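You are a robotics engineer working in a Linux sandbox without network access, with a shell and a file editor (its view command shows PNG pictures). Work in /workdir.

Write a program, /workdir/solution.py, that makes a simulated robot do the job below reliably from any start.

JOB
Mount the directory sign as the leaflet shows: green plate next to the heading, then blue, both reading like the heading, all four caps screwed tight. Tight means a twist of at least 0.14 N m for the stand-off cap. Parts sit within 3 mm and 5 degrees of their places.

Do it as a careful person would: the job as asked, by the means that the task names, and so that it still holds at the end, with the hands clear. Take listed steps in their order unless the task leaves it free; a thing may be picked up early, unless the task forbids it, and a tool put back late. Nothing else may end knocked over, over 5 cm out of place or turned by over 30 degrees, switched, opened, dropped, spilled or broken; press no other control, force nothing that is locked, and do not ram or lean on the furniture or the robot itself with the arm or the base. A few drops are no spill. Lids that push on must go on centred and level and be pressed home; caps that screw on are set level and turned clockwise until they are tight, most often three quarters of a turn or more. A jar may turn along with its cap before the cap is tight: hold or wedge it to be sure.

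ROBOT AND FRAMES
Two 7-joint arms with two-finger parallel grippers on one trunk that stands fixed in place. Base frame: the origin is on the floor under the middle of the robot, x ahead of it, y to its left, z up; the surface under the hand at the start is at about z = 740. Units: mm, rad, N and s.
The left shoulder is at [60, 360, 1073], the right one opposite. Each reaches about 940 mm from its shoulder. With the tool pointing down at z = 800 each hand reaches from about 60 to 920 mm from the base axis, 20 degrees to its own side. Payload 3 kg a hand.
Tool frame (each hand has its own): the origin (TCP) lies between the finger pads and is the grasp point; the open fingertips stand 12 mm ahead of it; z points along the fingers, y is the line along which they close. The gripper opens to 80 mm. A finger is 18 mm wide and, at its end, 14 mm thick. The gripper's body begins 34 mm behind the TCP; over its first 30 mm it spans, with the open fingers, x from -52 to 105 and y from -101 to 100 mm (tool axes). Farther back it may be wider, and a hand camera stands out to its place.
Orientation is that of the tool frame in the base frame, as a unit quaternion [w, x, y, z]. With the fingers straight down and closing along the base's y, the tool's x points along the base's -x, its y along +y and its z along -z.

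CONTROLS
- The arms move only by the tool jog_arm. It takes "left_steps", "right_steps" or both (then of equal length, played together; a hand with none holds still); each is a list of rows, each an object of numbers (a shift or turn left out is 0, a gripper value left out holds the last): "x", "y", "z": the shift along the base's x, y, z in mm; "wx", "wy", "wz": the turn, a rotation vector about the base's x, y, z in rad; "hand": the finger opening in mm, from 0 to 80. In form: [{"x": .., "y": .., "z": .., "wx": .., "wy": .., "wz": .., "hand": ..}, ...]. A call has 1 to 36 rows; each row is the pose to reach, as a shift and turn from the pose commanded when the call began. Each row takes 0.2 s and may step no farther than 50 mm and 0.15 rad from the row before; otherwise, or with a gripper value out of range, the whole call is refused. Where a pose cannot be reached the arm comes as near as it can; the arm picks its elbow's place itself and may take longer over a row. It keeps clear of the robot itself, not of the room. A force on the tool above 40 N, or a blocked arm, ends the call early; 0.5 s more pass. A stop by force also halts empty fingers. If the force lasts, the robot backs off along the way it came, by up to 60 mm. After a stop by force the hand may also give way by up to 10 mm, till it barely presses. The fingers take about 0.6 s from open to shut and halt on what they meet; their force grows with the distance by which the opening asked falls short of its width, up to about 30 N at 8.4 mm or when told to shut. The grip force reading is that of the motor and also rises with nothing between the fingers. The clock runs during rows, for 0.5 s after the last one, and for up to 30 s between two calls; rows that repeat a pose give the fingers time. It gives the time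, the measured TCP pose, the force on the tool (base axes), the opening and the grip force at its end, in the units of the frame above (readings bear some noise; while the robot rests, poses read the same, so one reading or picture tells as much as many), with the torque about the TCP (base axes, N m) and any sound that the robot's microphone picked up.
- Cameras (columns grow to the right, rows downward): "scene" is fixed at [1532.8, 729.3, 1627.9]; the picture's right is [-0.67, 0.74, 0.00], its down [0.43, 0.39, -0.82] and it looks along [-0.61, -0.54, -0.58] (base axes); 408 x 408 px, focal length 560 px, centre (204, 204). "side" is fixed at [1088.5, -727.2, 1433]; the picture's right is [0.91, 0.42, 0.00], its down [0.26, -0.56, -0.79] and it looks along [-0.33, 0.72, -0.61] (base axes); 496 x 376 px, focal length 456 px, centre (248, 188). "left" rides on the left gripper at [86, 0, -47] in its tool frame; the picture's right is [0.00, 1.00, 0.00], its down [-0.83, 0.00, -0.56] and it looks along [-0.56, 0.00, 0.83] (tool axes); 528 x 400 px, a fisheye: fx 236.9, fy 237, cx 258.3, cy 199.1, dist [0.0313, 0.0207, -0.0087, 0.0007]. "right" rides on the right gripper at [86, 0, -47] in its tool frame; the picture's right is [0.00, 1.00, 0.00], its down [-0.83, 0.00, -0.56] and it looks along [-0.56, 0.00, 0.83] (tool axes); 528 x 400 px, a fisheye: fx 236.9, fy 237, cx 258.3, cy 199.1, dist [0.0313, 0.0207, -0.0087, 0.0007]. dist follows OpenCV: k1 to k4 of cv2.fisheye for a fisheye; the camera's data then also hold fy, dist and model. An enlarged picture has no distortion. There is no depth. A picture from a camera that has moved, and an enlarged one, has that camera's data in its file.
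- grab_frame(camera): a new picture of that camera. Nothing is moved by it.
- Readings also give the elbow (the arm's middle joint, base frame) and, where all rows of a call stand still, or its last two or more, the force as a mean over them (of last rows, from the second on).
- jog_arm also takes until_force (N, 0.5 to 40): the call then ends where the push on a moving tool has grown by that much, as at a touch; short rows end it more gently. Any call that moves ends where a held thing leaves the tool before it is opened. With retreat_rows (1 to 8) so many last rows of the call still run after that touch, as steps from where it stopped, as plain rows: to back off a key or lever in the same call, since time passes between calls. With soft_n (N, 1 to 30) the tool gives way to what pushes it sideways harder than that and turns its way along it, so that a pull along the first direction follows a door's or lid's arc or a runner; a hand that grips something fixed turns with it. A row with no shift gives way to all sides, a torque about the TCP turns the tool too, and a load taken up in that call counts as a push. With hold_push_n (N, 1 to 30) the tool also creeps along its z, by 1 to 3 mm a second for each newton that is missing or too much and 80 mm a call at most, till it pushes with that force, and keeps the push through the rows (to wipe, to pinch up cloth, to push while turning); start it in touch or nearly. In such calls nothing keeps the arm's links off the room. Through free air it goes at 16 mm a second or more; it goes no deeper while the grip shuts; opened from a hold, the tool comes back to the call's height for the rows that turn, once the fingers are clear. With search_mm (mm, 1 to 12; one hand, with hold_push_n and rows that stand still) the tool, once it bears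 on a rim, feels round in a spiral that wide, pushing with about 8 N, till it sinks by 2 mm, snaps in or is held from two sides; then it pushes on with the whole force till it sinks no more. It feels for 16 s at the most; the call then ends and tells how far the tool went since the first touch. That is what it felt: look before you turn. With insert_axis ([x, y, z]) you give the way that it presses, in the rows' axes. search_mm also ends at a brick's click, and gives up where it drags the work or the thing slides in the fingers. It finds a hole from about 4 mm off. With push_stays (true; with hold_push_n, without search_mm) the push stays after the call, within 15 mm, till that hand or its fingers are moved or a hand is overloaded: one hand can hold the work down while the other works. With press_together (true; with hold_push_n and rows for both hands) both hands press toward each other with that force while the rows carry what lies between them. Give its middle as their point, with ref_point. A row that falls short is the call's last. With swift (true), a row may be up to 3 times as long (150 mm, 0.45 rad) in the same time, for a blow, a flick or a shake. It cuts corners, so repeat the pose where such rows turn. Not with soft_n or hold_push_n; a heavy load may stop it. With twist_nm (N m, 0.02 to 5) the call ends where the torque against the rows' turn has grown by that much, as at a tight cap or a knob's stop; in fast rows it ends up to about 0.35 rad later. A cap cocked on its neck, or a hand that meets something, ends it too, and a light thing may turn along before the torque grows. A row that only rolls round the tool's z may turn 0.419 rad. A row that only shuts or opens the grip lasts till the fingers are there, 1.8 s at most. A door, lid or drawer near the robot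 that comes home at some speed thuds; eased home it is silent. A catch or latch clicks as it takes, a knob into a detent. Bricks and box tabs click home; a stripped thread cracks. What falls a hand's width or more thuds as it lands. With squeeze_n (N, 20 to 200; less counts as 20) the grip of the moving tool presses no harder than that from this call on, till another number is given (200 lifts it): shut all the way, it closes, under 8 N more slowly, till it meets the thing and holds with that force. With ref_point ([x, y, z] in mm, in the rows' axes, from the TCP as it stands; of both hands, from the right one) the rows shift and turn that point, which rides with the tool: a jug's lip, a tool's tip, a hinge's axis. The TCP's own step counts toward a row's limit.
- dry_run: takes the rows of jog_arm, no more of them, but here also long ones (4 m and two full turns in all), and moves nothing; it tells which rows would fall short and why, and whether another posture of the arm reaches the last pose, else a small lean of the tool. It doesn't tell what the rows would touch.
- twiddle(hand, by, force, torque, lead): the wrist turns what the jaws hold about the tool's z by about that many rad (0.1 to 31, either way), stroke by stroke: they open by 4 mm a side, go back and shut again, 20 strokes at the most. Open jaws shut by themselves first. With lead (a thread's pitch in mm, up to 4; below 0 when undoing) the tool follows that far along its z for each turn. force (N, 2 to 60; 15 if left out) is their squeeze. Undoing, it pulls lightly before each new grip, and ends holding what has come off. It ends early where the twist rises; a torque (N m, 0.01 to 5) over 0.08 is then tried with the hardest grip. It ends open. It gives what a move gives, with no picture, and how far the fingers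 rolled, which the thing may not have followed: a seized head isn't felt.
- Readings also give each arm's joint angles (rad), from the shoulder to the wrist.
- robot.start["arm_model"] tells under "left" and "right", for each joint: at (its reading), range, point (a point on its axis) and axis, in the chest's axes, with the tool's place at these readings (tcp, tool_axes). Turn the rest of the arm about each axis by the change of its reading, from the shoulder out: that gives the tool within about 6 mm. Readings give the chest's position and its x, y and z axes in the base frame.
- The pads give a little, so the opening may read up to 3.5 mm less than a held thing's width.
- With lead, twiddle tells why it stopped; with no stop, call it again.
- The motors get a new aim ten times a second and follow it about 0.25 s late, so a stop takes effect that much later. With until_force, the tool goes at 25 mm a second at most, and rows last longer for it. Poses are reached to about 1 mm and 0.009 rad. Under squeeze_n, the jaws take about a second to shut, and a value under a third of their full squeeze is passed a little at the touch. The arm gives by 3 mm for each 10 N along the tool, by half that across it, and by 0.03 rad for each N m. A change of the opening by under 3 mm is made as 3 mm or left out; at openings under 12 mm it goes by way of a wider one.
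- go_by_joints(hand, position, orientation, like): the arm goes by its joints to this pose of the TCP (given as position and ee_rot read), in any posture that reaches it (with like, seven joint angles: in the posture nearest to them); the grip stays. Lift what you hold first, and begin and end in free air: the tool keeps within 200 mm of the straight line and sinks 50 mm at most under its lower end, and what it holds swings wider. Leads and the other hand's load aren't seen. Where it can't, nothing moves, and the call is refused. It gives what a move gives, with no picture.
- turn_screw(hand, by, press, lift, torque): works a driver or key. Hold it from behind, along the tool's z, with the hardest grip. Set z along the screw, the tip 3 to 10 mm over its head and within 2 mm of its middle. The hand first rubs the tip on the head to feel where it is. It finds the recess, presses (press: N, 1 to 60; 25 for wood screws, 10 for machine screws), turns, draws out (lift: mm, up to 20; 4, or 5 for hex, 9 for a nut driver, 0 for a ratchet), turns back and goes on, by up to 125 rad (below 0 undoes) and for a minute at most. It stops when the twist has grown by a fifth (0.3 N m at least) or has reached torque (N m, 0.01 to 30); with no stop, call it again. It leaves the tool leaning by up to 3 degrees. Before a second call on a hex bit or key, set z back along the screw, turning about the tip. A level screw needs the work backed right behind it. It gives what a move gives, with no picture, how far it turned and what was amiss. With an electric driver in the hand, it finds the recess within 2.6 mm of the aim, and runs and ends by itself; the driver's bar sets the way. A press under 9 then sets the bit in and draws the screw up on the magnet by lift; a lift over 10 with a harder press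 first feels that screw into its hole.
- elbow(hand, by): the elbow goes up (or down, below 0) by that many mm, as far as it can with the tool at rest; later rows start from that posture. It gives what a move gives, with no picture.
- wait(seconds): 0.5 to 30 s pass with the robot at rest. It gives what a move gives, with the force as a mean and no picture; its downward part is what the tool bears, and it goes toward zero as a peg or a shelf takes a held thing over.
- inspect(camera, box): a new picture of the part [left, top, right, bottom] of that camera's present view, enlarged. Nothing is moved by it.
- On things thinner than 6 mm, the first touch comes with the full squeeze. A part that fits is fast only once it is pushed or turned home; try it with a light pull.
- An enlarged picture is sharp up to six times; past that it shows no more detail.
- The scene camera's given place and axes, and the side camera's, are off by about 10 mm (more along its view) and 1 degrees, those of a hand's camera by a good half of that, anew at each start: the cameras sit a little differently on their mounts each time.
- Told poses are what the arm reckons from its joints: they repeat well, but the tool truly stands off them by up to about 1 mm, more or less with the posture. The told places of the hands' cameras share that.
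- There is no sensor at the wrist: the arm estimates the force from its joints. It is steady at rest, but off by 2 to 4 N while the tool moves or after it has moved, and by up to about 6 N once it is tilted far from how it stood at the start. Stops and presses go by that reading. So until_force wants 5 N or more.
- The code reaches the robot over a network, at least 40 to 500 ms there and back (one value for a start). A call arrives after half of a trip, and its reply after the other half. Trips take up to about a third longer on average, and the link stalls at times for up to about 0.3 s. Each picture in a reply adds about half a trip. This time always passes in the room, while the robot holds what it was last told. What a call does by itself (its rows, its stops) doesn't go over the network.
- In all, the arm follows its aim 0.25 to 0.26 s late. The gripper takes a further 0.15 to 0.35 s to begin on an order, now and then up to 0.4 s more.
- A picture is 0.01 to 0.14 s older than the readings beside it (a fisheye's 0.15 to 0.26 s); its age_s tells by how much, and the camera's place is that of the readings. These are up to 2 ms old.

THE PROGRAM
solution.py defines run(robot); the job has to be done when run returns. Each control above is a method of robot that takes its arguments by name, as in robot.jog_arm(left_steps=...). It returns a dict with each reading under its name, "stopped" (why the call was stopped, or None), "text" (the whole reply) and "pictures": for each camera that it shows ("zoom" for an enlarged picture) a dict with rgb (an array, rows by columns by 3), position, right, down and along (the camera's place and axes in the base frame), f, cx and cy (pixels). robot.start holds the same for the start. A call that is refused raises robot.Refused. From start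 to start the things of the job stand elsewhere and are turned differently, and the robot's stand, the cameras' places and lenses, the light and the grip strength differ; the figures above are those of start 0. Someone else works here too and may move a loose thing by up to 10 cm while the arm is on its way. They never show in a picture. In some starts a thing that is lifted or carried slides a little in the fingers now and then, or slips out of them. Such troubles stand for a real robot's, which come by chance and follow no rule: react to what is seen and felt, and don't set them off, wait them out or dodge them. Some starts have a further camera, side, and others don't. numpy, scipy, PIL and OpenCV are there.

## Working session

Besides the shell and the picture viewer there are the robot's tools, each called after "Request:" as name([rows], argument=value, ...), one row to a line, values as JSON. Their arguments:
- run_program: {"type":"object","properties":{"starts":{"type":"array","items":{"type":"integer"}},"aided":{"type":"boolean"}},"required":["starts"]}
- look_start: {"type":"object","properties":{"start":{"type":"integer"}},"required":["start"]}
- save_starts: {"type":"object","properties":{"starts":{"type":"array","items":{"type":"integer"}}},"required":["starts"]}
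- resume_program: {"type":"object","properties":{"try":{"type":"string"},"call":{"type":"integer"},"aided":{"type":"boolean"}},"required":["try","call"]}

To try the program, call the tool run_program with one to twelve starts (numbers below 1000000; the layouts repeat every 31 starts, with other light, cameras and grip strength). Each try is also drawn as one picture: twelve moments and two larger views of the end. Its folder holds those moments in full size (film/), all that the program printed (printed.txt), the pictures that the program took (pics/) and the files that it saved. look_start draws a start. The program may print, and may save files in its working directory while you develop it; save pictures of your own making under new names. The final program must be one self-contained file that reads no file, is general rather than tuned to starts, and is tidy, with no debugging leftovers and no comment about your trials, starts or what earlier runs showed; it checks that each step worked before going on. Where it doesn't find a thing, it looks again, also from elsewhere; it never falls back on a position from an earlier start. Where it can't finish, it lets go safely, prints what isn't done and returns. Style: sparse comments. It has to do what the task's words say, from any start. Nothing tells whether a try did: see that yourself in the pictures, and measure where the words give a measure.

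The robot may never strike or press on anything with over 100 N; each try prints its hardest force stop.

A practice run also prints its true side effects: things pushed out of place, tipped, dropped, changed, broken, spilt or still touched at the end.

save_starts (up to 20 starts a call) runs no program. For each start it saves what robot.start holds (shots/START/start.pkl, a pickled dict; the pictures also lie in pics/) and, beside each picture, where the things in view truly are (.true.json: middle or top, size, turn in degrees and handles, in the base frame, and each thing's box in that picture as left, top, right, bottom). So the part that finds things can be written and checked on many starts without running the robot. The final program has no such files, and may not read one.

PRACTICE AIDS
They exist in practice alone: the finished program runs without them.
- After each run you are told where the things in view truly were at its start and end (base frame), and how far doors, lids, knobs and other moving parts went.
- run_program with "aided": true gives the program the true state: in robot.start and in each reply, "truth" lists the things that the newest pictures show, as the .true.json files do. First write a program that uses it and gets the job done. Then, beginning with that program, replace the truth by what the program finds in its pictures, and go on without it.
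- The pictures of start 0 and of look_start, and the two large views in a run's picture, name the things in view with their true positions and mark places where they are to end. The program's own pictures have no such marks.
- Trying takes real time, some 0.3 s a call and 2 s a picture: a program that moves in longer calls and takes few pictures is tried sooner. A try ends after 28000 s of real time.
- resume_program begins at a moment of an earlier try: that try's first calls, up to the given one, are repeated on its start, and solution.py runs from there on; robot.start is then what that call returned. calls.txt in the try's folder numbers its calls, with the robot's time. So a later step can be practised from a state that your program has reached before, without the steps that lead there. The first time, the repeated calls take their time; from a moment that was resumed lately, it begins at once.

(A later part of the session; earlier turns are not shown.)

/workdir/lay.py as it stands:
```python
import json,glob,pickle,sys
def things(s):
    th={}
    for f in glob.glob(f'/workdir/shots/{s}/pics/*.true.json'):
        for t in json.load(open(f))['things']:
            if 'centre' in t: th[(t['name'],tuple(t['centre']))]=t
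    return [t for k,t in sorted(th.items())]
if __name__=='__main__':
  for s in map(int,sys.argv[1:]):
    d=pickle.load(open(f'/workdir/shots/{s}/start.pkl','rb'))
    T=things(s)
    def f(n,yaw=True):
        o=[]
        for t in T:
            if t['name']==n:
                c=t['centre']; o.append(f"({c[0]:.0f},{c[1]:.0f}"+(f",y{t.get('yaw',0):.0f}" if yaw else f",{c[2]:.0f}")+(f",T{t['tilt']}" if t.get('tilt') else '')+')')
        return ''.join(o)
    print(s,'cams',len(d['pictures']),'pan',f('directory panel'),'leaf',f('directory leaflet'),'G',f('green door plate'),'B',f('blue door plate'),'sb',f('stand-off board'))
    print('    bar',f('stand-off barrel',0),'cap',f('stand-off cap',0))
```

```bash
cd /workdir && cat src/p6_arm.py src/p7_plan.py
```

```text
# ---------------------------------------------------------------- the arms

UPPER_ARM, FOREARM, ELBOW_OFFSET, WRIST_OFFSET, WRIST_HEIGHT = 326.6, 392.8, 82.5, 88.0, 207.0
WRIST_REACH, UPRIGHT_REACH = 716.0, 790.0
SPIN_MIDDLE, SPIN_RANGE = 0.785, 2.862
CARRY_HEIGHT, HIGH = 830.0, 1075.0
SQUEEZE = 34
YAWS = np.radians(range(-180, 180, 15))


def tool_axes(yaw):
    """Fingers down; at yaw 0 the camera is on the robot's side of them."""
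    return turn(yaw * Z) @ np.diag([-1.0, 1.0, -1.0])


def hand_spheres(opening):
    finger = np.vstack([grid((-7, 0, 7), (3, 7, 12), (10, 2, -6), [3]), grid((-5, 5), (9, 14), [-18], [7]),
                        [[0, 18, -28, 13]]]) + [0, opening / 2, 0, 0]
    return np.vstack([finger, finger * [1, -1, 1, 1],
                      grid((-22, 22), range(-92, 93, 23), (-44, -68, -92), [13]),
                      grid((-42, 55, 78, 100), (-8, 8), (-44, -66), [13]),
                      grid([0], [0], (-130, -170, -210, -250), [56])])


def placed_spheres(frame, spheres):
    return np.c_[to_world(frame, spheres[:, :3]), spheres[:, 3]]


class Link:
    """The robot and its latest readings."""

    def __init__(self, robot):
        self.robot, self.state = robot, robot.start

    def call(self, control, **arguments):
        try:
            reply = getattr(self.robot, control)(**arguments)
        except self.robot.Refused as refusal:
            raise Miss(f"{control} was refused: {refusal}") from refusal
        if "left_position" in reply:
            self.state = reply
        return reply


class Arm:
    def __init__(self, link, world, name):
        self.link, self.world, self.name = link, world, name
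        self.side = 1 if name == "left" else -1
        self.shoulder = np.add(link.state["chest position"], link.state["arm_model"][name]["point"][0])
        self.sample_picture = link.state["pictures"][name]
        self.lens = relative(self.pose, told_frame(self.sample_picture))
        self.mount, self.calibrated = np.zeros(6), False
        self.load, self.width = None, 0.0

    def reading(self, key):
        return np.array(self.link.state[f"{self.name}_{key}"], float)

    @property
    def pose(self):
        return self.reading("position"), Rotation.from_quat(np.roll(self.reading("ee_rot"), -1)).as_matrix()

    @property
    def opening(self):
        return float(self.reading("opening"))

    # Geometry

    def coordinates(self, pose):
        """Position, lean and a yaw that is counted on from the middle of the last joint's range."""
        lean = swing(-Z, pose[1][:, 2])
        yaw = heading(-(turn(-lean) @ pose[1])[:, 0])
        middle = self.middle_yaw(pose[0])
        return np.r_[pose[0], lean[:2], middle + wrap(yaw - middle)]

    def middle_yaw(self, point):
        return heading(point - self.shoulder) - self.side * SPIN_MIDDLE

    def posture(self, pose):
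        """With the elbow up: the wrist's distance from the shoulder, the last joint's slack, the arm as spheres."""
        z = pose[1][:, 2]
        flange = pose[0] - WRIST_HEIGHT * z
        forearm = unit(unit(flange - self.shoulder) - 0.6 * Z)
        for _ in range(4):
            out = unit(forearm - z * (forearm @ z))
            wrist = flange - WRIST_OFFSET * out
            span = np.linalg.norm(wrist - self.shoulder)
            along = (wrist - self.shoulder) / span
            up = unit(Z - along * along[2])
            run = min((UPPER_ARM ** 2 - FOREARM ** 2 + span ** 2) / (2 * span), UPPER_ARM)
            rise = np.sqrt(UPPER_ARM ** 2 - run ** 2)
            slope = np.arctan2(rise, span - run) + np.arcsin(ELBOW_OFFSET / FOREARM)
            forearm = along * np.cos(slope) - up * np.sin(slope)
        spin = np.arctan2(np.cross(out, pose[1][:, 0]) @ z, -out @ pose[1][:, 0])
        slack = SPIN_RANGE - max(abs(wrap(spin + self.side * SPIN_MIDDLE)),
                                 abs(self.coordinates(pose)[5] - self.middle_yaw(pose[0])))
        if forearm @ z > 0.97 or out @ along < 0.3:
            slack = -1
        across = np.cross(z, out)
        spheres = [[*(wrist - back * forearm + aside * across), radius] for back, aside, radius in
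                   [(320, 0, 65), (240, 0, 65), (160, 0, 65), (80, 0, 62), (0, 0, 60),
                    (0, 80, 54), (0, -80, 54), (100, 70, 46), (100, -70, 46)]]
        return span, slack, np.array(spheres), self.shoulder + run * along + rise * up

    def load_spheres(self):
        if self.load is None:
            return np.zeros((0, 4))
        if isinstance(self.load, Part):
            return np.array([[*self.load.centre, 13]])
        return placed_spheres(self.load[1], grid(np.linspace(-123, 123, 15), (-25, 0, 25), [0], [4]))

    def cost(self, pose, opening, obstacles):
        """0 for an easy pose, more for a cramped one, infinite for one that is out of reach or touches something."""
        span, slack, links, _ = self.posture(pose)
        if span > WRIST_REACH or slack < 0.25:
            return np.inf
        room = obstacles.room(np.vstack([placed_spheres(pose, hand_spheres(opening)), links]))
        strain = 25 * max(0.6 - slack, 0) + 0.05 * max(span - 670, 0) + 0.7 * max(span - 707, 0)
        return max(10 - room, 0) + strain if room > 2 else np.inf

    def path(self, poses):
        frames = []
        stops = [self.coordinates(pose) for pose in poses]
        for a, b in zip(stops, stops[1:]):
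            count = int(max(np.linalg.norm((b - a)[:3]) / 36, np.linalg.norm((b - a)[3:]) / 0.115) + 0.95)
            frames += [(c[:3], turn([*c[3:5], 0]) @ tool_axes(c[5])) for c in np.linspace(a, b, count + 1)[1:]]
        return frames or [poses[-1]]

    def route(self, goal, opening):
        """The lowest free way to the goal: up, if need be out from the leaflet, across and down."""
        obstacles = self.world.obstacles()
        hand = np.vstack([hand_spheres(opening), self.load_spheres()])

        def margins(pose):
            span, slack, links, _ = self.posture(pose)
            room = obstacles.room(np.vstack([placed_spheres(pose, hand), links]))
            return np.array([room, WRIST_REACH + 1 - span, 20 * (slack - 0.2)])

        start = self.pose
        least = np.minimum([10, 0, 0], np.minimum(margins(start), margins(goal)) - 1)
        out = 0 * X if self.world.leaflet is None else self.world.leaflet[1][:, 0]
        top = max(start[0][2], goal[0][2])
        ways = grid((CARRY_HEIGHT, 870, 920, 990, HIGH), (0, 50, 110), (0, 1)) if out.any() else [(HIGH, 0, 1)]
        for height, stand_off, over in sorted(ways, key=lambda way: way[0] + 0.5 * way[1] + way[2]):
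            ends = [(at_height(p, max(height, top if over else p[2])), R) for p, R in (start, goal)]
            between = [shifted(end, out * max(stand_off + 60 - (end[0] - self.world.leaflet[0]) @ out, 0))
                       for end in ends] if stand_off else []
            frames = self.path([start, ends[0], *between, ends[1], goal])
            if all((margins(frame) >= least).all() for frame in frames):
                return frames
        raise Miss(f"the {self.name} arm has no free way")

    # Moving

    def jog(self, steps, opening=None, **options):
        """Runs rows of shift and turn; gives whether the call was stopped."""
        rows = [dict(zip(("x", "y", "z", "wx", "wy", "wz"), map(float, step))) for step in steps]
        if opening is not None:
            rows = [dict(row, hand=float(opening)) for row in rows]
        stopped = self.link.call("jog_arm", **{f"{self.name}_steps": rows}, **options)["stopped"]
        if self.load is not None and self.opening < self.width - 4:
            self.load = None
            raise Miss("what was held has slipped out")
        return bool(stopped)

    def step_to(self, pose):
        here = self.pose
        return np.r_[pose[0] - here[0], rotvec(pose[1] @ here[1].T)]

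    def follow(self, frames, opening=None):
        for first in range(0, len(frames), 24):
            if self.jog([self.step_to(frame) for frame in frames[first:first + 24]], opening):
                raise Miss(f"the {self.name} arm was stopped on its way")

    def glide(self, goal, pace=20, **options):
        """Goes straight; gives whether the call was stopped."""
        step = self.step_to(goal)
        count = int(max(np.linalg.norm(step[:3]) / pace, np.linalg.norm(step[3:]) / 0.1)) + 1
        return self.jog(np.linspace(0 * step, step, min(count, 36) + 1)[1:], **options)

    def travel(self, goal, opening=None):
        self.follow(self.route(goal, max(self.opening, opening or 0)), opening)
        if np.linalg.norm(self.reading("elbow") - self.posture(self.pose)[3]) > 70:
            self.link.call("elbow", hand=self.name, by=200)
        if np.linalg.norm(self.step_to(goal) * [1, 1, 1, 100, 100, 100]) > 8:
            raise Miss(f"the {self.name} arm fell short of its goal")

    def settle(self, goal, lever=20):
        for _ in range(5):
            error = self.step_to(goal)
            if np.linalg.norm(error * [1, 1, 0.3, lever, lever, lever]) < 0.5:
                return
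            self.glide(goal)

    def lower(self, goal):
        """Goes gently to the goal or to a touch; gives how far it stayed short."""
        self.glide(goal, pace=5, until_force=7)
        return np.linalg.norm(goal[0] - self.pose[0])

    def feel_in(self, pose):
        self.jog([np.zeros(6)] * 3, hold_push_n=8, search_mm=4, insert_axis=[0, 0, -1])
        return self.pose[0][2] - pose[0][2]

    def rise(self, by=40):
        self.glide(shifted(self.pose, by * Z))

    def park(self):
        home = np.array([420, self.side * 450, HIGH + 15]), tool_axes(0)
        if np.linalg.norm(home[0] - self.pose[0]) > 10:
            self.travel(home)

    def grip(self, width):
        self.jog([np.zeros(6)], 0, squeeze_n=SQUEEZE)
        self.width = self.opening
        if not width - 3.5 < self.width < width + 2.5:
            self.release(width + 12)
            raise Miss("the fingers did not close on the thing as expected")

    def release(self, opening):
        self.load = None
        self.jog([np.zeros(6)], opening)

    def roll(self, angle, sink=0.0, **options):
        """Turns the tool about its own axis, clockwise from above if the angle is positive; gives how far it went."""
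        before = self.coordinates(self.pose)[5]
        step = np.r_[-sink * Z, angle * self.pose[1][:, 2]]
        self.jog(np.linspace(0 * step, step, int(abs(angle) / 0.4) + 2)[1:], **options)
        return before - self.coordinates(self.pose)[5]

    # Looking

    def camera(self, pose):
        return Camera(self.sample_picture, compose(pose, self.lens), pose, self.opening, self.mount)

    def has_in_view(self, pose, point):
        camera = self.camera(pose)
        camera.blockers = [self.world.leaflet_face()]
        return camera.sees(point + 14 * DIRECTIONS, 30).all() and abs(camera.pixels(point)[0] - camera.middle[0]) < 150

    def frame(self):
        picture = self.link.call("grab_frame", camera=self.name)["pictures"][self.name]
        return View(picture, self.pose, self.opening, self.mount)

    def zoom(self, points, margin):
        camera = self.camera(self.pose)
        q = camera.pixels((np.reshape(points, (-1, 1, 3)) + margin * DIRECTIONS).reshape(-1, 3))
        half = np.clip(np.ptp(q, axis=0).max() / 2, 44, 150)
        middle = np.clip((q.min(0) + q.max(0)) / 2, half, camera.size - half)
        box = [int(v) for v in np.r_[middle - half, middle + half]]
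        picture = self.link.call("inspect", camera=self.name, box=box)["pictures"]["zoom"]
        return View(picture, self.pose, self.opening, self.mount)


# ---------------------------------------------------------------- planning

GRIP_HEIGHT = 15.3
PLAY = 11
PITCHES = (0, 0.2, -0.2, -0.35, 0.4, 0.6, 0.7, 0.77)
PANEL_GYRATION = 21000.0


@dataclass
class Grasp:
    arm: Arm
    pose: tuple
    width: float
    cost: float


def backed_off(pose, distance):
    """The pose drawn upward within the plane between the fingers."""
    across = pose[1][:, 1]
    return shifted(pose, distance * unit(Z - across * across[2]))


def approach_cost(arm, pose, opening, obstacles):
    worst = 0
    for distance in (0, 15, 45):
        worst = max(worst, arm.cost(backed_off(pose, distance), opening, obstacles))
        if worst == np.inf:
            return worst
    return worst + 0.5 * abs(arm.coordinates(pose)[5] - arm.coordinates(arm.pose)[5])


def part_grasps(arm, part, pitches):
    """The ways to take a part, best first. At pitch 0 a standing part is taken along its axis."""
    if apart(part.centre, arm.shoulder) > UPRIGHT_REACH + 110:
        return []
    kind, obstacles = part.kind, arm.world.obstacles(part)
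    if abs(part.axis[2]) > 0.7:
        up, lift = part.axis * np.sign(part.axis[2]), GRIP_HEIGHT - kind.height / 2
        holds = [(turn(swing(Z, up)) @ tool_axes(yaw), 2 * kind.radius) for yaw in YAWS]
    else:
        up, lift = Z, GRIP_HEIGHT - kind.radius
        holds = [(tool_axes(heading(part.axis) + k * np.pi / 2), (2 * kind.radius, kind.height)[k % 2]) for k in range(4)]
    grasps = []
    for (axes, width), pitch in product(holds, pitches):
        pose = (part.centre + (lift + 2.2 * abs(pitch) ** 0.5) * up - 3.5 * np.sin(pitch) * axes[:, 0],
                axes @ turn(pitch * Y))
        cost = approach_cost(arm, pose, width + PLAY, obstacles) + 6 * abs(pitch) + 15 * abs(axes[2, 1])
        grasps.append(Grasp(arm, pose, width, cost))
    return sorted((grasp for grasp in grasps if grasp.cost < np.inf), key=lambda grasp: grasp.cost)


def landing(held):
    """How a held part is set down as upright as the hand allows: its tilt, and the tool's pose over the spot."""
    kind, hand, options = held.kind, hand_spheres(2 * held.kind.radius + PLAY), []
    for axis in (held.axis, -held.axis) if kind is BARREL else (held.axis,):
        righting = swing(tool_axes(0) @ axis, Z)
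        for share in np.linspace(0, 1, int(np.linalg.norm(righting) / 0.04) + 2):
            axes = turn(share * righting) @ tool_axes(0)
            part = Part(kind, axes @ held.centre, axes @ axis)
            origin = (part.half_height + 1.5) * Z - part.centre
            if (hand[:, :3] @ axes[2] - hand[:, 3]).min() + origin[2] > 1:
                options.append((part.tilt, (origin, axes)))
    if not options:
        raise Miss(f"the {kind.name} sits too deep between the fingers")
    best = min(options, key=lambda option: option[0])
    stands_up = best[0] < np.arctan2(kind.radius, kind.height / 2) - 0.14
    return best if stands_up else min(options, key=lambda option: abs(option[0] - np.pi / 2))


def set_down_pose(arm, held, takers, near):
    """A pose that sets the held part on a free spot from which one of the takers can lift it upright."""
    _, inner = landing(held)
    kind, obstacles, found = held.kind, arm.world.obstacles(), []

    def detour(spot):
        return apart(spot, near) + 150 * (spot[2] > BOARD_TOP)

    for spot in sorted(arm.world.free_spots(), key=detour):
        nearby = [taker for taker in takers if apart(spot, taker.shoulder) < UPRIGHT_REACH - 25]
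        if not nearby or apart(spot, arm.shoulder) > UPRIGHT_REACH:
            continue
        poses = [compose((spot, turn(yaw * Z)), inner) for yaw in YAWS]
        costs = [approach_cost(arm, pose, 2 * kind.radius + PLAY, obstacles) for pose in poses]
        if min(costs) < np.inf:
            again = [grasp.cost for taker in nearby
                     for grasp in part_grasps(taker, Part(kind, spot + kind.height / 2 * Z, Z), [0])[:6]]
            if len(again) >= 6:
                found.append((min(costs) + np.mean(again) + 0.03 * detour(spot), poses[np.argmin(costs)]))
        if len(found) == 8:
            break
    return min(found, key=lambda option: option[0])[1] if found else None


def turning_range(arm, index, z):
    """The longest run of yaws through which the hand is free to turn over a stud."""
    point, obstacles = arm.world.stud(index, z), arm.world.obstacles(index)
    if apart(point, arm.shoulder) > UPRIGHT_REACH:
        return []
    yaws = arm.middle_yaw(point) + np.linspace(-2.25, 2.25, 19)
    runs = groupby(yaws, lambda yaw: arm.cost((point, tool_axes(yaw)), 2 * CAP.radius + PLAY, obstacles) < 8)
    return max((list(run) for free, run in runs if free), key=len, default=[])


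def stud_workers(arms, index):
    return [arm for arm in arms if len(turning_range(arm, index, PANEL_TOP + GRIP_HEIGHT)) > 5]


def plate_grasp(arms, name):
    """The best way to take a plate across its width that also brings it to its seat."""
    world, grasps = arms[0].world, []
    obstacles, width = world.obstacles(name), 2 * PLATE_HALF[1]
    for arm, end, offset, lift in product(arms, (0, np.pi), (22, 34, 46), (0, 6, 11.7)):
        inner = compose(flat_frame(0, 0, end, lift), (-offset * X, tool_axes(0)))
        pose = compose(world.plates[name], inner)
        cost = approach_cost(arm, pose, width + 16, obstacles) + 0.1 * offset + 2 * lift
        if cost < np.inf:
            cost += approach_cost(arm, compose(world.plate_seat(name), inner), width + 7, obstacles)
        grasps.append(Grasp(arm, pose, width, cost))
    best = min(grasps, key=lambda grasp: grasp.cost)
    return best if best.cost < np.inf else None


def within_reach(arms):
    return (all(stud_workers(arms, index) for index in range(4) if index not in arms[0].world.filled[CAP])
            and all(plate_grasp(arms, name) for name in arms[0].world.plates))


def dragged(panel, index, shift):
    """The panel's frames while it trails behind one of its studs."""
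    frames, steps = [], int(np.linalg.norm(shift) / 10)
    for _ in range(steps):
        stud = to_world(panel, STUDS[index])
        lever = panel[0] - stud
        spin = turn(-np.cross(lever, shift / steps) / (lever @ lever + PANEL_GYRATION))
        panel = stud + shift / steps + spin @ lever, spin @ panel[1]
        frames.append(panel)
    return frames


def plan_drag(arms):
    """A short pull at a stud that brings the panel within reach: arm, stud, the tool's axes and the shift."""
    world = arms[0].world
    obstacles, rim = world.obstacles("panel"), border(PANEL_HALF)[:, :3] - 13 * Z
    plate_arm = min(arms, key=lambda arm: sum(apart(plate[0], arm.shoulder) for plate in world.plates.values()))
    part_arm = min(arms, key=lambda arm: sum(apart(part.centre, arm.shoulder) for part in world.parts))

    def awkwardness(panel):
        studs = to_world(panel, STUDS)
        reach = {arm: apart(studs.T, arm.shoulder) - UPRIGHT_REACH for arm in arms}
        seats = (studs[::2] + studs[1::2]) / 2
        over = np.r_[np.minimum(*reach.values()) + 15, 75 - to_local(world.leaflet, studs)[:, 0],
                     (apart(seats.T, plate_arm.shoulder) - UPRIGHT_REACH + 15) * bool(world.plates)]
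        return 3 * np.maximum(over, 0).sum() + 10 * (reach[part_arm] > -8).sum()

    options, before = [], obstacles.distances(to_world(world.panel, rim)).min(1)
    for index, angle in product(range(4), YAWS):
        for step, panel in enumerate(dragged(world.panel, index, 140.1 * level(angle)), 1):
            if (obstacles.distances(to_world(panel, rim)).min(1) < np.minimum(before - 1, 6 + step)).any():
                break
            if step > 1:
                options.append((awkwardness(panel) + step, index, 10 * step * level(angle)))
    for cost, index, shift in sorted(options, key=lambda option: option[0]):
        start, free = world.stud(index, STUD_TOP - 8), world.obstacles(index)
        costs = {(arm, yaw): sum(approach_cost(arm, (start + k * shift, tool_axes(yaw)), 18, free) for k in (0, 1))
                 + 6 * abs(np.cos(yaw - heading(shift))) for arm in arms for yaw in YAWS
                 if apart(start, arm.shoulder) < UPRIGHT_REACH}
        if min(costs.values(), default=np.inf) < np.inf and cost < awkwardness(world.panel) + 10:
            arm, yaw = min(costs, key=costs.get)
            return arm, index, tool_axes(yaw), shift
    raise Miss("the panel cannot be drawn within reach")


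def lookouts(arm, point, height):
    """Poses at a height from which the hand's camera sees a point, with their costs."""
    obstacles, homeward = arm.world.obstacles(), unit(at_height(arm.shoulder - point, 0))
    for back, out in sorted(product((0, 40, 80, 120, 160), (0, 50, 100)), key=sum):
        place = at_height(point, height) + back * homeward + out * arm.world.leaflet[1][:, 0]
        if apart(place, arm.shoulder) < UPRIGHT_REACH - 10:
            poses = [(place, tool_axes(yaw)) for yaw in arm.middle_yaw(place) + np.linspace(-2.2, 2.2, 17)]
            costs = [approach_cost(arm, pose, arm.opening, obstacles) + 0.05 * (back + out) for pose in poses]
            found = [(cost, pose) for cost, pose in zip(costs, poses) if cost < 18 and arm.has_in_view(pose, point)]
            if len(found) > 2:
                return found
    return []
```

```bash
cd /workdir && cat src/p8_job.py
```

```text
# ---------------------------------------------------------------- the job

TRIES = 6
PITCH = 1.0
CAP_SET = STUD_TOP - 4
SURVEY_STOPS = [(480, 200), (610, 200), (740, 200)]


class Job:
    def __init__(self, robot):
        self.world = World()
        link = Link(robot)
        self.arms = [Arm(link, self.world, name) for name in ("left", "right")]
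        self.active = self.arms[0]
        self.surveys = 0
        self.tight = set()
        self.way_back = None

    def move(self, arm, pose, opening=None):
        for other in self.arms:
            if other is not arm:
                other.park()
        self.active = arm
        arm.travel(pose, opening)

    def by_nearness(self, point):
        return sorted(self.arms, key=lambda arm: apart(point, arm.shoulder) - 120 * (arm is self.active))

    def go_and_see(self, point, height, arms=None):
        """Brings a camera to see a point from about that height of the hand, unless one does already."""
        arm = self.active
        if (arm in (arms or self.arms) and arm.has_in_view(arm.pose, point) and arm.pose[0][2] > point[2] + 25
                and np.linalg.norm(arm.camera(arm.pose).eye - point) < 1.3 * (height + 50 - point[2]) + 20):
            return arm
        for extra, arm in product((0, 60, 150), arms or self.by_nearness(point)):
            found = lookouts(arm, point, height + extra)
            if found:
                self.move(arm, min(found, key=lambda option: option[0])[1])
                return arm
        raise Miss("no camera can be brought to look there")

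    # Finding

    def survey(self):
        """Finds everything anew, from other standpoints each time."""
        world, overview = self.world, {}
        aside = 35 * level(2.4 * self.surveys) * (self.surveys > 0)
        self.surveys += 1
        for arm in sorted(self.arms, key=lambda arm: arm is not self.active):
            overview[arm] = []
            for x, y in SURVEY_STOPS:
                self.move(arm, (np.array([x, arm.side * y, HIGH]) + aside, tool_axes(0)), 80)
                overview[arm].append(arm.frame())
        views = sum(overview.values(), [])
        world.panel = find_panel(views, world.panel)
        world.leaflet = find_leaflet(views, world.panel)
        if not all(arm.calibrated for arm in self.arms):
            for arm in reversed(overview):
                self.calibrate(arm, overview[arm])
            world.leaflet, world.leaflet_margin = find_leaflet(views, world.panel), 6
        world.boards = find_boards(views)
        world.plates = {name: self.sight_plate(views, name) for name in PLATE_ROW if name not in world.mounted}
        if world.boards and world.plates and world.rack is None:
            world.rack = min(world.boards, key=lambda board: apart(board[0], world.plates["blue"][0]))
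        self.find_parts(views)

    def calibrate(self, arm, overview):
        world, near = self.world, []
        options = [(lookouts(arm, world.stud(index), STUD_TOP + 40), index) for index in range(4)]
        found, index = max(options, key=lambda o: len(o[0]) - 0.03 * apart(world.stud(o[1]), arm.shoulder))
        if not found:
            raise Miss(f"the {arm.name} camera cannot be brought near the panel")
        for _, pose in found[len(found) // 6], found[len(found) // 2], found[-1 - len(found) // 6]:
            self.move(arm, pose)
            near += [arm.frame(), arm.zoom(world.stud(index, STUD_TOP - 15), 35)]
        arm.mount, world.panel = fit_mount(overview, near, world.panel)
        arm.calibrated = True
        for view in overview:
            view.correct(arm.mount)

    @staticmethod
    def sight_plate(views, name):
        plate = find_plate(views, name)
        for spread in [4, 4, 12, 0, 0, 0.03], [3, 3, 6, 0.1, 0.1, 0.02]:
            plate = fit_plate(views, plate, spread, (6, 4, 3, 2)) or plate
        return turn_to_read(views, plate, name)

    def find_parts(self, views):
        world = self.world
        world.parts = []
        wanted = 8 - sum(map(len, world.filled.values()))
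        blobs = find_blobs(views, world.clutter, wanted + 12)
        while blobs and len(world.parts) < wanted:
            likely = range(min(wanted - len(world.parts), len(blobs)))
            spot = blobs.pop(min(likely, key=lambda i: apart(blobs[i], self.active.pose[0])))
            if all(apart(spot, part.centre) > 14 for part in world.parts):
                self.identify(spot, (BARREL, CAP))

    def identify(self, spot, kinds):
        world = self.world
        part = find_part(self.go_and_see(spot, 900).zoom(spot, 28), spot, kinds, world.floor)
        if part and all(apart(part.centre, other.centre) > 12 for other in world.parts):
            world.parts.append(part)

    def measure_panel(self, arm):
        """Measures the panel at both ends."""
        world, views = self.world, []
        for side in (-1, 1):
            ends = to_world(world.panel, [[side * STUD_SPAN, row, 15] for row in (RULE_ROW, PLATE_ROW["blue"])])
            views.append(self.go_and_see(ends.mean(0), 890, [arm]).zoom(ends, 25))
            views[-1].blockers = [(world.plate_seat(name), PLATE_HALF - 0.2) for name in world.mounted]
        floors = [world.stud_floor(index) for index in range(4)]
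        shifts = [best_shift(view, panel_outline(world.panel, floors, view.eye), 14)[0] for view in views]
        along, across = world.panel[1].T[:2]
        guess = nudged(world.panel, np.r_[np.mean(shifts, 0) @ world.panel[1],
                                          0, 0, (shifts[1] - shifts[0]) @ across / (2 * STUD_SPAN)])
        panel, share = fit_flat(views, guess, lambda frame, eye: panel_outline(frame, floors, eye), FINE)
        if share < 0.5:
            raise Miss("the panel is not where it was")
        world.panel = panel

    def sees_on_stud(self, kind, index):
        """Whether a barrel or cap sits level on that stud; the panel's place is corrected by it."""
        world = self.world
        centre = world.stud(index, (PANEL_TOP if kind is BARREL else PLATE_TOP + 1.5) + kind.height / 2)
        view = self.go_and_see(centre, 830).zoom(centre, 20)
        part = best_part(view, [Part(kind, centre, Z)], 9, [2, 2, 2, 0.1, 0.1, 0.1])
        if part is None or apart(part.centre, centre) > 8 or abs(part.centre[2] - centre[2]) > 4 or part.tilt > 0.15:
            return False
        world.panel = shifted(world.panel, at_height(fit_part(view, part, [1, 1, 1, 0, 0, 0]).centre - centre, 0))
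        world.parts = [other for other in world.parts if apart(other.centre, centre) > 10]
        return True

    def sees_mounted(self, name):
        seat = self.world.plate_seat(name)
        view = self.go_and_see(seat[0], 930).zoom(to_world(seat, corners(PLATE_HALF)), 12)
        plate = fit_plate([view], seat, [2, 2, 3, 0.03, 0.03, 0.01], (10, 7, 5, 3, 2))
        ends = [[-STUD_SPAN, 0, 0], [STUD_SPAN, 0, 0]]
        return plate is not None and np.abs(to_world(plate, ends) - to_world(seat, ends)).max() < 3.5

    # Handling

    def close_on(self, grasp):
        arm = grasp.arm
        arm.glide(backed_off(grasp.pose, 24))
        arm.settle(backed_off(grasp.pose, 24), 10)
        if arm.lower(grasp.pose) > 2.5 and arm.lower(grasp.pose) > 2.5:
            raise Miss("the fingers met something on their way down")
        arm.grip(grasp.width)

    def pick(self, grasp, part):
        arm, world = grasp.arm, self.world
        self.move(arm, backed_off(grasp.pose, 45), grasp.width + PLAY)
        seen = find_part(arm.zoom(part.centre, 24), part.centre, [part.kind], world.floor)
        if seen is None or abs(seen.axis @ part.axis) < 0.9:
            raise Miss(f"the {part.kind.name} is not where it was")
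        spin = turn(swing(part.axis, seen.axis * np.sign(seen.axis @ part.axis)))
        grasp.pose = seen.centre + spin @ (grasp.pose[0] - part.centre), spin @ grasp.pose[1]
        self.close_on(grasp)
        world.parts.remove(part)
        arm.load = seen.seen_from(arm.pose)
        arm.rise()

    def look_in_hand(self, arm, *also):
        expected = arm.load.placed(arm.pose)
        view = arm.zoom([expected.centre, *also], 18)
        arm.load = find_held(view, expected).seen_from(arm.pose)
        return view

    def set_down(self, arm, takers):
        near = arm.pose[0]
        for _ in range(2):
            pose = set_down_pose(arm, arm.load, takers, near)
            if pose is None:
                raise Miss(f"there is no free spot for the {arm.load.kind.name}")
            self.move(arm, backed_off(pose, 35))
            before, near = arm.load, pose[0]
            self.look_in_hand(arm)
            if np.linalg.norm(arm.load.centre - before.centre) < 2 and abs(arm.load.axis @ before.axis) > 0.99:
                break
        arm.lower(shifted(pose, -3.5 * Z))
        part = arm.load.placed(arm.pose)
        arm.release(arm.width + PLAY)
        arm.glide(backed_off(arm.pose, 45))
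        return part

    def shift_part(self, kind, takers):
        """Stands a part upright where one of the takers can lift it along its axis."""
        options = []
        for arm, part in product(self.arms, self.world.parts):
            for grasp in part_grasps(arm, part, PITCHES)[:30:1 if part.tilt > 0.8 else 6] if part.kind is kind else []:
                tilt, _ = landing(part.seen_from(grasp.pose))
                way = min(apart(part.centre, taker.shoulder) for taker in takers)
                options.append((grasp.cost + 60 * tilt + 0.02 * way, grasp, part))
        for _, grasp, part in sorted(options, key=lambda option: option[0])[:6]:
            if set_down_pose(grasp.arm, part.seen_from(grasp.pose), takers, part.centre) is not None:
                self.pick(grasp, part)
                return self.identify(self.set_down(grasp.arm, takers).centre, [kind])
        raise Miss(f"no {kind.name} can be reached")

    def fetch(self, kind, index):
        """Takes a part along its axis, with an arm that can work at the stud."""
        world = self.world
        takers = stud_workers(self.arms, index)
        if not takers:
            raise Miss("the stud is out of reach")
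        for _ in range(4):
            options = [(grasp, part) for arm, part in product(takers, world.parts)
                       if part.kind is kind and part.tilt < 0.6 for grasp in part_grasps(arm, part, [0])[:1]]
            if options:
                grasp, part = min(options, key=lambda o: o[0].cost + 10 * (o[0].arm is not self.active)
                                  + 0.01 * apart(o[1].centre, world.stud(index)))
                self.pick(grasp, part)
                return grasp.arm
            self.shift_part(kind, takers)
        raise Miss(f"no {kind.name} could be stood upright")

    def slip_over_stud(self, arm, index, yaw, depth):
        """Sets the held part on a stud, down to where its foot is at that height."""
        world = self.world

        def pose_for(z):
            axes = turn(swing(tool_axes(yaw) @ arm.load.axis, Z)) @ tool_axes(yaw)
            return world.stud(index, z) - axes @ arm.load.foot, axes

        for _ in range(3):
            self.move(arm, pose_for(STUD_TOP + 17))
            tip = world.stud(index)
            view = self.look_in_hand(arm, tip - 10 * Z)
            world.panel = shifted(world.panel, find_stud(view, tip, world.stud_floor(index)) - tip)
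            if np.linalg.norm(arm.step_to(pose_for(STUD_TOP + 17)) * [1, 1, 1, 50, 50, 50]) < 5:
                break
        arm.settle(pose_for(STUD_TOP + 3))
        arm.lower(pose_for(depth - 2))
        seat = pose_for(depth)
        if arm.pose[0][2] - seat[0][2] > 1.8 and arm.feel_in(seat) > 1.8:
            raise Miss(f"the {arm.load.kind.name} does not go over the stud")

    # The steps of the leaflet

    def draw_panel_near(self):
        world = self.world
        for _ in range(4):
            if within_reach(self.arms):
                return
            arm, index, axes, shift = plan_drag(self.arms)
            tip = world.stud(index)
            self.move(arm, (tip + 35 * Z, axes), 18)
            tip = find_stud(arm.zoom(tip - 12 * Z, 22), tip, world.stud_floor(index))
            world.panel = shifted(world.panel, tip - world.stud(index))
            self.close_on(Grasp(arm, (tip - 8 * Z, axes), 2 * STUD_RADIUS, 0))
            arm.glide(shifted(arm.pose, shift), pace=8)
            arm.release(18)
            arm.rise()
            world.panel = dragged(world.panel, index, shift)[-1]
            world.panel = find_panel([self.go_and_see(world.panel[0], 960).frame()], world.panel)
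            self.measure_panel(self.active)
        raise Miss("the panel is out of reach")

    def mount_barrel(self, index):
        arm = self.fetch(BARREL, index)
        yaws = turning_range(arm, index, PANEL_TOP + GRIP_HEIGHT)[2:-2]
        now = arm.coordinates(arm.pose)[5]
        self.slip_over_stud(arm, index, min(yaws, key=lambda yaw: abs(yaw - now)), PANEL_TOP)
        arm.release(arm.width + PLAY)
        arm.rise(50)

    def mount_plate(self, name):
        world = self.world
        grasp = plate_grasp(self.arms, name)
        if grasp is None:
            raise Miss(f"the {name} plate cannot be reached")
        arm = grasp.arm
        self.measure_panel(arm)
        self.move(arm, backed_off(grasp.pose, 80), grasp.width + 16)
        plate = fit_plate([arm.frame()], world.plates[name], [4, 4, 2, 0.03, 0.02, 0.03], (12, 8, 5, 3, 2))
        if plate is None:
            raise Miss(f"the {name} plate is not where it was")
        grasp.pose = compose(plate, relative(world.plates[name], grasp.pose))
        self.close_on(grasp)
        del world.plates[name]
        self.way_back, arm.load = plate, (name, relative(arm.pose, plate))
        arm.rise(60)
        self.lay_plate(arm, world.plate_seat(name), STUD_TOP - BARREL_TOP)

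    def lay_plate(self, arm, seat, clearance):
        def pose_for(height):
            return compose(shifted(seat, height * Z), relative(arm.load[1], (0 * Z, np.eye(3))))

        for _ in range(3):
            self.move(arm, pose_for(clearance + 26))
            plate = fit_plate([arm.frame()], compose(arm.pose, arm.load[1]), [4, 1, 2, 0.02, 0.1, 0.02], (20, 14, 9, 6, 4, 3))
            if plate is None:
                raise Miss("the plate is not to be seen between the fingers")
            arm.load = arm.load[0], relative(arm.pose, plate)
            if np.linalg.norm(arm.step_to(pose_for(clearance + 26)) * [1, 1, 1, 120, 120, 120]) < 4:
                break
        arm.settle(pose_for(clearance + 4), 100)
        arm.lower(pose_for(-2))
        if arm.pose[0][2] - pose_for(0)[0][2] > 2 and arm.feel_in(pose_for(0)) > 2:
            raise Miss("the plate does not go down")
        arm.release(arm.width + 8)
        arm.rise(50)

    def set_cap(self, index):
        arm = self.fetch(CAP, index)
        yaws = turning_range(arm, index, CAP_SET + GRIP_HEIGHT)
        now = arm.coordinates(arm.pose)[5]
        self.slip_over_stud(arm, index, min(yaws[5:], key=lambda yaw: abs(yaw - now)), CAP_SET)
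        axis = self.world.stud(index), np.eye(3)
        hold = relative(axis, arm.pose)
        arm.load = None
        arm.follow([compose((axis[0], turn(-angle * Z)), hold) for angle in np.linspace(0.125, 1.25, 10)])
        arm.release(arm.width + PLAY)
        arm.rise(25)

    def tighten(self, index):
        world = self.world
        ranges = {arm: turning_range(arm, index, PLATE_TOP + GRIP_HEIGHT) for arm in self.arms}
        arm = max(ranges, key=lambda arm: len(ranges[arm]) + 6 * (arm is self.active))
        yaws, turned = ranges[arm], 1.0
        if len(yaws) < 3:
            raise Miss("the cap is out of reach")
        self.move(arm, (world.stud(index, CAP_SET + GRIP_HEIGHT + 25), tool_axes(yaws[-1])), 2 * CAP.radius + PLAY)
        if not self.sees_on_stud(CAP, index):
            raise Miss("the cap is not where it was")
        while turned < 27:
            foot = max(CAP_SET - PITCH * turned / (2 * np.pi), PLATE_TOP)
            start = world.stud(index, foot + GRIP_HEIGHT), tool_axes(yaws[-1])
            if arm.pose[0][2] > start[0][2] + 5:
                arm.lower(start)
            arm.settle(start, 10)
            arm.grip(2 * CAP.radius)
            before = arm.reading("torque")[2]
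            stroke = arm.roll(yaws[-1] - yaws[0], PITCH * (yaws[-1] - yaws[0]) / (2 * np.pi) * (foot > PLATE_TOP))
            held = arm.reading("torque")[2]
            turned += stroke
            arm.release(2 * CAP.radius + PLAY)
            print("stroke", round(turned, 1), before, held, arm.reading("torque")[2], arm.link.state["text"][-0:][:0])
            arm.roll(-stroke)
        arm.rise(30)
        self.tight.add(index)

    # Trying and trying again

    def let_go(self):
        """Puts down what is held, opens the fingers and lifts them clear."""
        arm = self.active
        if arm.load is not None:
            try:
                arm.rise(max(STUD_TOP + 40 - arm.pose[0][2], 5))
                if isinstance(arm.load, Part):
                    self.set_down(arm, self.arms)
                else:
                    self.lay_plate(arm, self.way_back, 0)
                return
            except Miss as miss:
                print(f"Putting down: {miss}.")
        arm.release(min(arm.opening + 12, 80))
        arm.glide(backed_off(arm.pose, max(STUD_TOP + 45 - arm.pose[0][2], 5)))

    def attempt(self, step, action, done=lambda: True, check_first=False):
        for count in range(TRIES):
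            try:
                if count:
                    self.let_go()
                    self.survey()
                    if check_first and done():
                        return
                    if step != "look round":
                        self.draw_panel_near()
                action()
                if done():
                    return
                raise Miss("it is not seen to be done")
            except Miss as miss:
                print(f"To {step}: {miss}.")
        raise Stuck(step)

    def run(self):
        world = self.world
        self.attempt("look round", lambda: self.survey() if self.surveys == 0 else None)
        self.attempt("bring the panel within reach", self.draw_panel_near)
        supply = np.mean([part.centre for part in world.parts], 0)
        shoulder = min((arm.shoulder for arm in self.arms), key=lambda shoulder: apart(shoulder, supply))
        order = sorted(range(4), key=lambda index: -apart(world.stud(index), shoulder))
        for index in order:
            self.attempt("mount a barrel", lambda: self.mount_barrel(index), lambda: self.sees_on_stud(BARREL, index), True)
            world.filled[BARREL].add(index)
        for name in PLATE_ROW:
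            self.attempt(f"mount the {name} plate", lambda: self.mount_plate(name), lambda: self.sees_mounted(name), True)
            world.plates.pop(name, None)
            world.mounted.append(name)
        for index in order:
            self.attempt("set a cap on", lambda: self.set_cap(index), lambda: self.sees_on_stud(CAP, index), True)
            world.filled[CAP].add(index)
            self.attempt("tighten a cap", lambda: self.tighten(index))

    def unfinished(self):
        counts = [(4 - len(self.world.filled[BARREL]), "barrels not mounted"), (4 - len(self.tight), "caps not tight")]
        return ([f"{count} {what}" for count, what in counts if count]
                + [f"the {name} plate not mounted" for name in PLATE_ROW if name not in self.world.mounted])


def run(robot):
    job = Job(robot)
    try:
        job.run()
    except Stuck as step:
        print(f"Gave up trying to {step}.")
        job.let_go()
    for arm in job.arms:
        arm.park()
    print("Not done: " + ", ".join(job.unfinished()) + "." if job.unfinished() else "The sign is mounted.")
```

```bash
cd /workdir && cat dev.py t6.py t3.py t5.py; cat xb.py; ls runs shots | head -80
```

```text
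import glob,pickle,numpy as np,cv2
from PIL import Image
np.set_printoptions(precision=2,suppress=True,linewidth=170)
exec(compile(''.join(open(f).read() for f in sorted(glob.glob('/workdir/src/p*.py'))),'sol','exec'))
from lay import things
def toolof(r,h):
    q=r[h+'_ee_rot']; return np.array(r[h+'_position']),Rotation.from_quat([*q[1:],q[0]]).as_matrix()
def startviews(s):
    d=pickle.load(open(f'/workdir/shots/{s}/start.pkl','rb'))
    return [View(d['pictures'][h],toolof(d,h),80,np.zeros(6)) for h in('left','right')]
def logview(l,mount=np.zeros(6)): return View(l['pic'],toolof(l['read'],l['hand']),l['read'][l['hand']+'_opening'],mount)
def draw(v,o,col=(0,255,0),im=None):
    im=v.smooth.astype('uint8') if im is None else im; o=o[(o[:,6]>0)&v.sees(o[:,:3])]
    for q in v.pixels(o[:,:3]): cv2.circle(im,(int(round(q[0])),int(round(q[1]))),1,col,-1)
    return im
def sheet(ims,n,w=None,out='/workdir/v/a.png',labels=None):
    H=max(i.shape[0] for i in ims); W=max(i.shape[1] for i in ims); o=[]
    for k,i in enumerate(ims):
        b=np.zeros((H,W,3),'uint8'); b[:i.shape[0],:i.shape[1]]=i if i.ndim==3 else i[...,None]
        if w: b=cv2.resize(b,(w,int(w*H/W)),interpolation=3)
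        if labels: cv2.putText(b,str(labels[k]),(3,14),0,.45,(255,0,255))
        o.append(b)
    while len(o)%n: o.append(o[0]*0)
    Image.fromarray(np.vstack([np.hstack(o[i:i+n]) for i in range(0,len(o),n)])).save(out)
import re,ast
def truth_of(s):
    T=things(s%31)+things(s%31+31) if s%31<9 else things(s%31)
    o={}
    for t in T: o[(t['name'],tuple(t['centre']))]=t
    return list(o.values())
def runlog(s): return pickle.load(open(sorted(glob.glob(f'/workdir/runs/011_start{s}/log.pkl'))[-1],'rb'))
from dev import *
import sys,time,copy
class FakeLink:
    def __init__(s,d): s.state=d
def world_of(s):
    T=truth_of(s); w=World(); w.leaflet_margin=6; g=lambda n:[t for t in T if t['name']==n]
    F=lambda t,z,o=0:flat_frame(*t['centre'][:2],np.radians(t['yaw']+o),z)
    w.panel=F(g('directory panel')[0],PANEL_TOP)
    pb=g('plate board')[0]; w.rack=F(pb,746,90)
    w.boards=[w.rack,F(g('stand-off board')[0],746,90) if g('stand-off board') else flat_frame(750,385,0,746)]
    if g('directory leaflet'): w.leaflet=compose(F(g('directory leaflet')[0],741,-90),flat_frame(96,0,0,0))
    else: w.leaflet=find_leaflet(startviews(s),w.panel)
    w.plates={n:F(g(n+' door plate')[0],760.5) for n in PLATE_ROW}
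    for k in (BARREL,CAP):
        for t in g('stand-off '+k.name):
            c=np.array(t['centre']); ax=Z.copy()
            if t['tilt']>60: ax=level(np.radians(t['yaw']+LY))
            elif t['tilt']>5:
                l=to_local(w.boards[1],c)[:2]; i=np.argmax(np.abs(l)-BOARD_HALF); d=w.boards[1][1][:,i]*np.sign(l[i])
                ax=np.cos(np.radians(t['tilt']))*Z+np.sin(np.radians(t['tilt']))*d
            w.parts.append(Part(k,c,ax))
    d=pickle.load(open(f'shots/{s}/start.pkl','rb')); L=FakeLink(d)
    return w,[Arm(L,w,n) for n in('left','right')]
LY=90
if __name__=='__main__':
  for s in map(int,sys.argv[1:]):
    t0=time.time(); w,A=world_of(s); o=[s]
    rng=lambda:' '.join('/'.join(str(len(turning_range(a,i,772))) for a in A) for i in range(4))
    o.append(rng())
    for k in range(3):
        if within_reach(A): break
        try: a,i,ax,sh=plan_drag(A)
        except Miss as m: o.append('NODRAG'); break
        w.panel=dragged(w.panel,i,sh)[-1]; o+=['DRAG',a.name[0],i,sh[:2].round(),rng()]
    o.append('|')
    for n in PLATE_ROW: g=plate_grasp(A,n); o.append(g and f'{g.arm.name[0]}{g.cost:.0f}')
    o.append('|')
    for p in w.parts:
        r=''.join(f'{a.name[0]}{g[0].cost:.0f}' for a in A for g in [part_grasps(a,p,[0]) if p.tilt<.6 else []] if g)
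        if not r:
            gs=[(g.cost+60*landing(p.seen_from(g.pose))[0],g) for a in A for g in part_grasps(a,p,PITCHES)[:30]]
            if gs:
                g=min(gs,key=lambda x:x[0])[1]; sd=set_down_pose(g.arm,p.seen_from(g.pose),A,p.centre)
                r=f'[{g.arm.name[0]}{g.cost:.0f} p{np.degrees(np.arccos(-g.pose[1][2,2])):.0f} t{np.degrees(landing(p.seen_from(g.pose))[0]):.0f} sp{g.arm.posture(g.pose)[0]:.0f}{"" if sd else " NOSPOT"}]'
            else: r=f'NONE{p.centre}'
        o.append(r)
    print(*o,round(time.time()-t0),flush=True)
from dev import *
import time,sys
def err(f,t,per=360,off=(0,0)):
    if f is None: return 'NONE'
    d=f[0][:2]-t['centre'][:2]; a=(np.degrees(heading(f[1][:,0]))-t['yaw']+off[1]+per/2)%per-per/2
    return f'({d[0]+off[0]*f[1][0,0]:.0f},{d[1]+off[0]*f[1][1,0]:.0f},{a:.1f})'
S=Chart.search
sc=[]; FULL=0
def s2(*a,**k):
    r=S(*a,**k); sc.append([round(float(x[0]),2) for x in r]); return r
Chart.search=s2
for s in map(int,sys.argv[1:]):
    V=[logview(l) for l in runlog(s)] +startviews(s%31)*0 if s>40 else startviews(s)
    T=truth_of(s); g=lambda n:[t for t in T if t['name']==n]; t0=time.time(); sc.clear()
    pn=find_panel(V); o=[s,'pan',err(pn,g('directory panel')[0])]
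    L=find_leaflet(V,pn or flat_frame(*g('directory panel')[0]['centre'][:2],0,757)); o+=['leaf',err(L,g('directory leaflet')[0],360,(-96,90)) if g('directory leaflet') else (L and L[0].round())]
    for b in find_boards(V) if FULL else []:
        c=[t for t in T if 'board' in t['name'] and apart(t['centre'],b[0])<60]; o+=['b',err(b,c[0],180,(0,90)) if c else b[0].round()]
    for n in PLATE_ROW if FULL else []:
        p=find_plate(V,n)
        if p: p=turn_to_read(V,fit_flat(V,p,plate_outline,(5,3,2))[0],n)
        o+=[n,err(p,g(n+' door plate')[0])]
    print(*o,sc,round(time.time()-t0,1))
from dev import *
L=pickle.load(open('runs/005_start0/log.pkl','rb'))
ims=[]
for i,k,z in ((0,BARREL,756),(17,CAP,753),(2,BARREL,0),(19,CAP,0),(3,BARREL,767),(24,CAP,790)):
    v=logview(L[i]); P=at_height(L[i]['P'],z) if z else v.tool[0]-7*Z
    g=Part(k,P,Z); s,sc=best_shift(v,part_outline(g,v.eye),14); p=fit_part(v,Part(k,P+s,Z),[3,3,4,.2,.2,.2])
    print(i,s,sc,p.centre-P,p.axis,match(v,part_outline(p,v.eye)))
    c=v.pixels(p.centre).astype(int); im=draw(v,part_outline(p,v.eye))
    im=cv2.getRectSubPix(im,(330,330),tuple(map(float,c))); ims.append(im)
sheet(ims,3,480)
import numpy as np, cv2, pickle, time
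from scipy.spatial.transform import Rotation as Rot
np.set_printoptions(precision=2,suppress=True,linewidth=170)
R0=np.diag([-1.,1,-1])
def rv(v): return Rot.from_rotvec(v).as_matrix()
def down(yaw,tilt=0): return rv([0,0,yaw])@R0@rv([0,tilt,0])
class X:
    def __init__(s,robot):
        s.r=robot; s.last=robot.start; s.log=[]
    def upd(s,r):
        if 'left_position' in r: s.last=r
        return r
    def pose(s,h):
        q=s.last[h+'_ee_rot']; return np.array(s.last[h+'_position']),Rot.from_quat([q[1],q[2],q[3],q[0]]).as_matrix()
    def show(s,h,tag=''):
        l=s.last; print(tag,h,l['t'],l[h+'_position'],l[h+'_ee_rot'],'F',l[h+'_ft_force'],'T',l[h+'_torque'],'op',l[h+'_opening'],l[h+'_grip_force'],l['stopped'],{k:v for k,v in l.items() if not k.startswith(('left','right','chest')) and k not in('t','text','stopped','truth','pictures','arm_model')})
    def jog(s,h,rows,**k):
        return s.upd(s.r.jog_arm(**{h+'_steps':rows},**k))
    def move(s,h,p,R=None,hand=None,step=40,astep=.13,**k):
        p0,Ra=s.pose(h); d=np.array(p,float)-p0
        w=np.zeros(3) if R is None else Rot.from_matrix(R@Ra.T).as_rotvec()
        n=int(max(1,np.ceil(np.linalg.norm(d)/step),np.ceil(np.linalg.norm(w)/astep)))
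        rows=[]
        for i in range(1,n+1):
            a=dict(zip(('x','y','z','wx','wy','wz'),map(float,np.r_[d,w]*i/n)))
            if hand is not None: a['hand']=hand
            rows.append(a)
        return s.jog(h,rows,**k)
    def proj(s,c,P):
        v=np.array([c['right'],c['down'],c['along']])@(np.array(P)-c['position'])
        r=np.hypot(v[0],v[1]); th=np.arctan2(r,v[2]); k=c['dist']
        t=th*(1+k[0]*th**2+k[1]*th**4+k[2]*th**6+k[3]*th**8)
        return np.array([c['cx']+c['f']*t*v[0]/r,c['cy']+c['fy']*t*v[1]/r])
    def cam(s,h):
        c=dict(s.r.start['pictures'][h]); p,R=s.pose(h)
        c['position']=p+R@[86,0,-47]; c['right']=R@[0,1,0]; c['down']=R@[-.828,0,-.561]; c['along']=R@[-.561,0,.828]
        return c
    def zoom(s,h,P,half=44,tag=''):
        u=s.proj(s.cam(h),P); u=np.clip(u,[half,half],[528-half,400-half])
        r=s.r.inspect(camera=h,box=[int(u[0]-half),int(u[1]-half),int(u[0]+half),int(u[1]+half)])
        c=r['pictures']['zoom']; s.log.append(dict(tag=tag,hand=h,pic=c,P=P,read={k:v for k,v in s.last.items() if k!='pictures'})); return c
    def frame(s,h,tag=''):
        c=s.r.grab_frame(camera=h)['pictures'][h]; s.log.append(dict(tag=tag,hand=h,pic=c,read={k:v for k,v in s.last.items() if k!='pictures'})); return c
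    def save(s): pickle.dump(s.log,open('log.pkl','wb'))
runs:
003_start0
004_start0
005_start0
006_start0
006_start24
007_start0
008_start0
009_start0
010_start3
011_start44
011_start45
011_start46
011_start52
011_start53
011_start55
011_start59
011_start61

shots:
0
1
10
11
12
13
14
15
16
17
18
19
2
20
21
22
23
24
25
26
27
28
29
3
30
31
32
33
34
35
36
37
38
39
4
5
6
7
8
9
```

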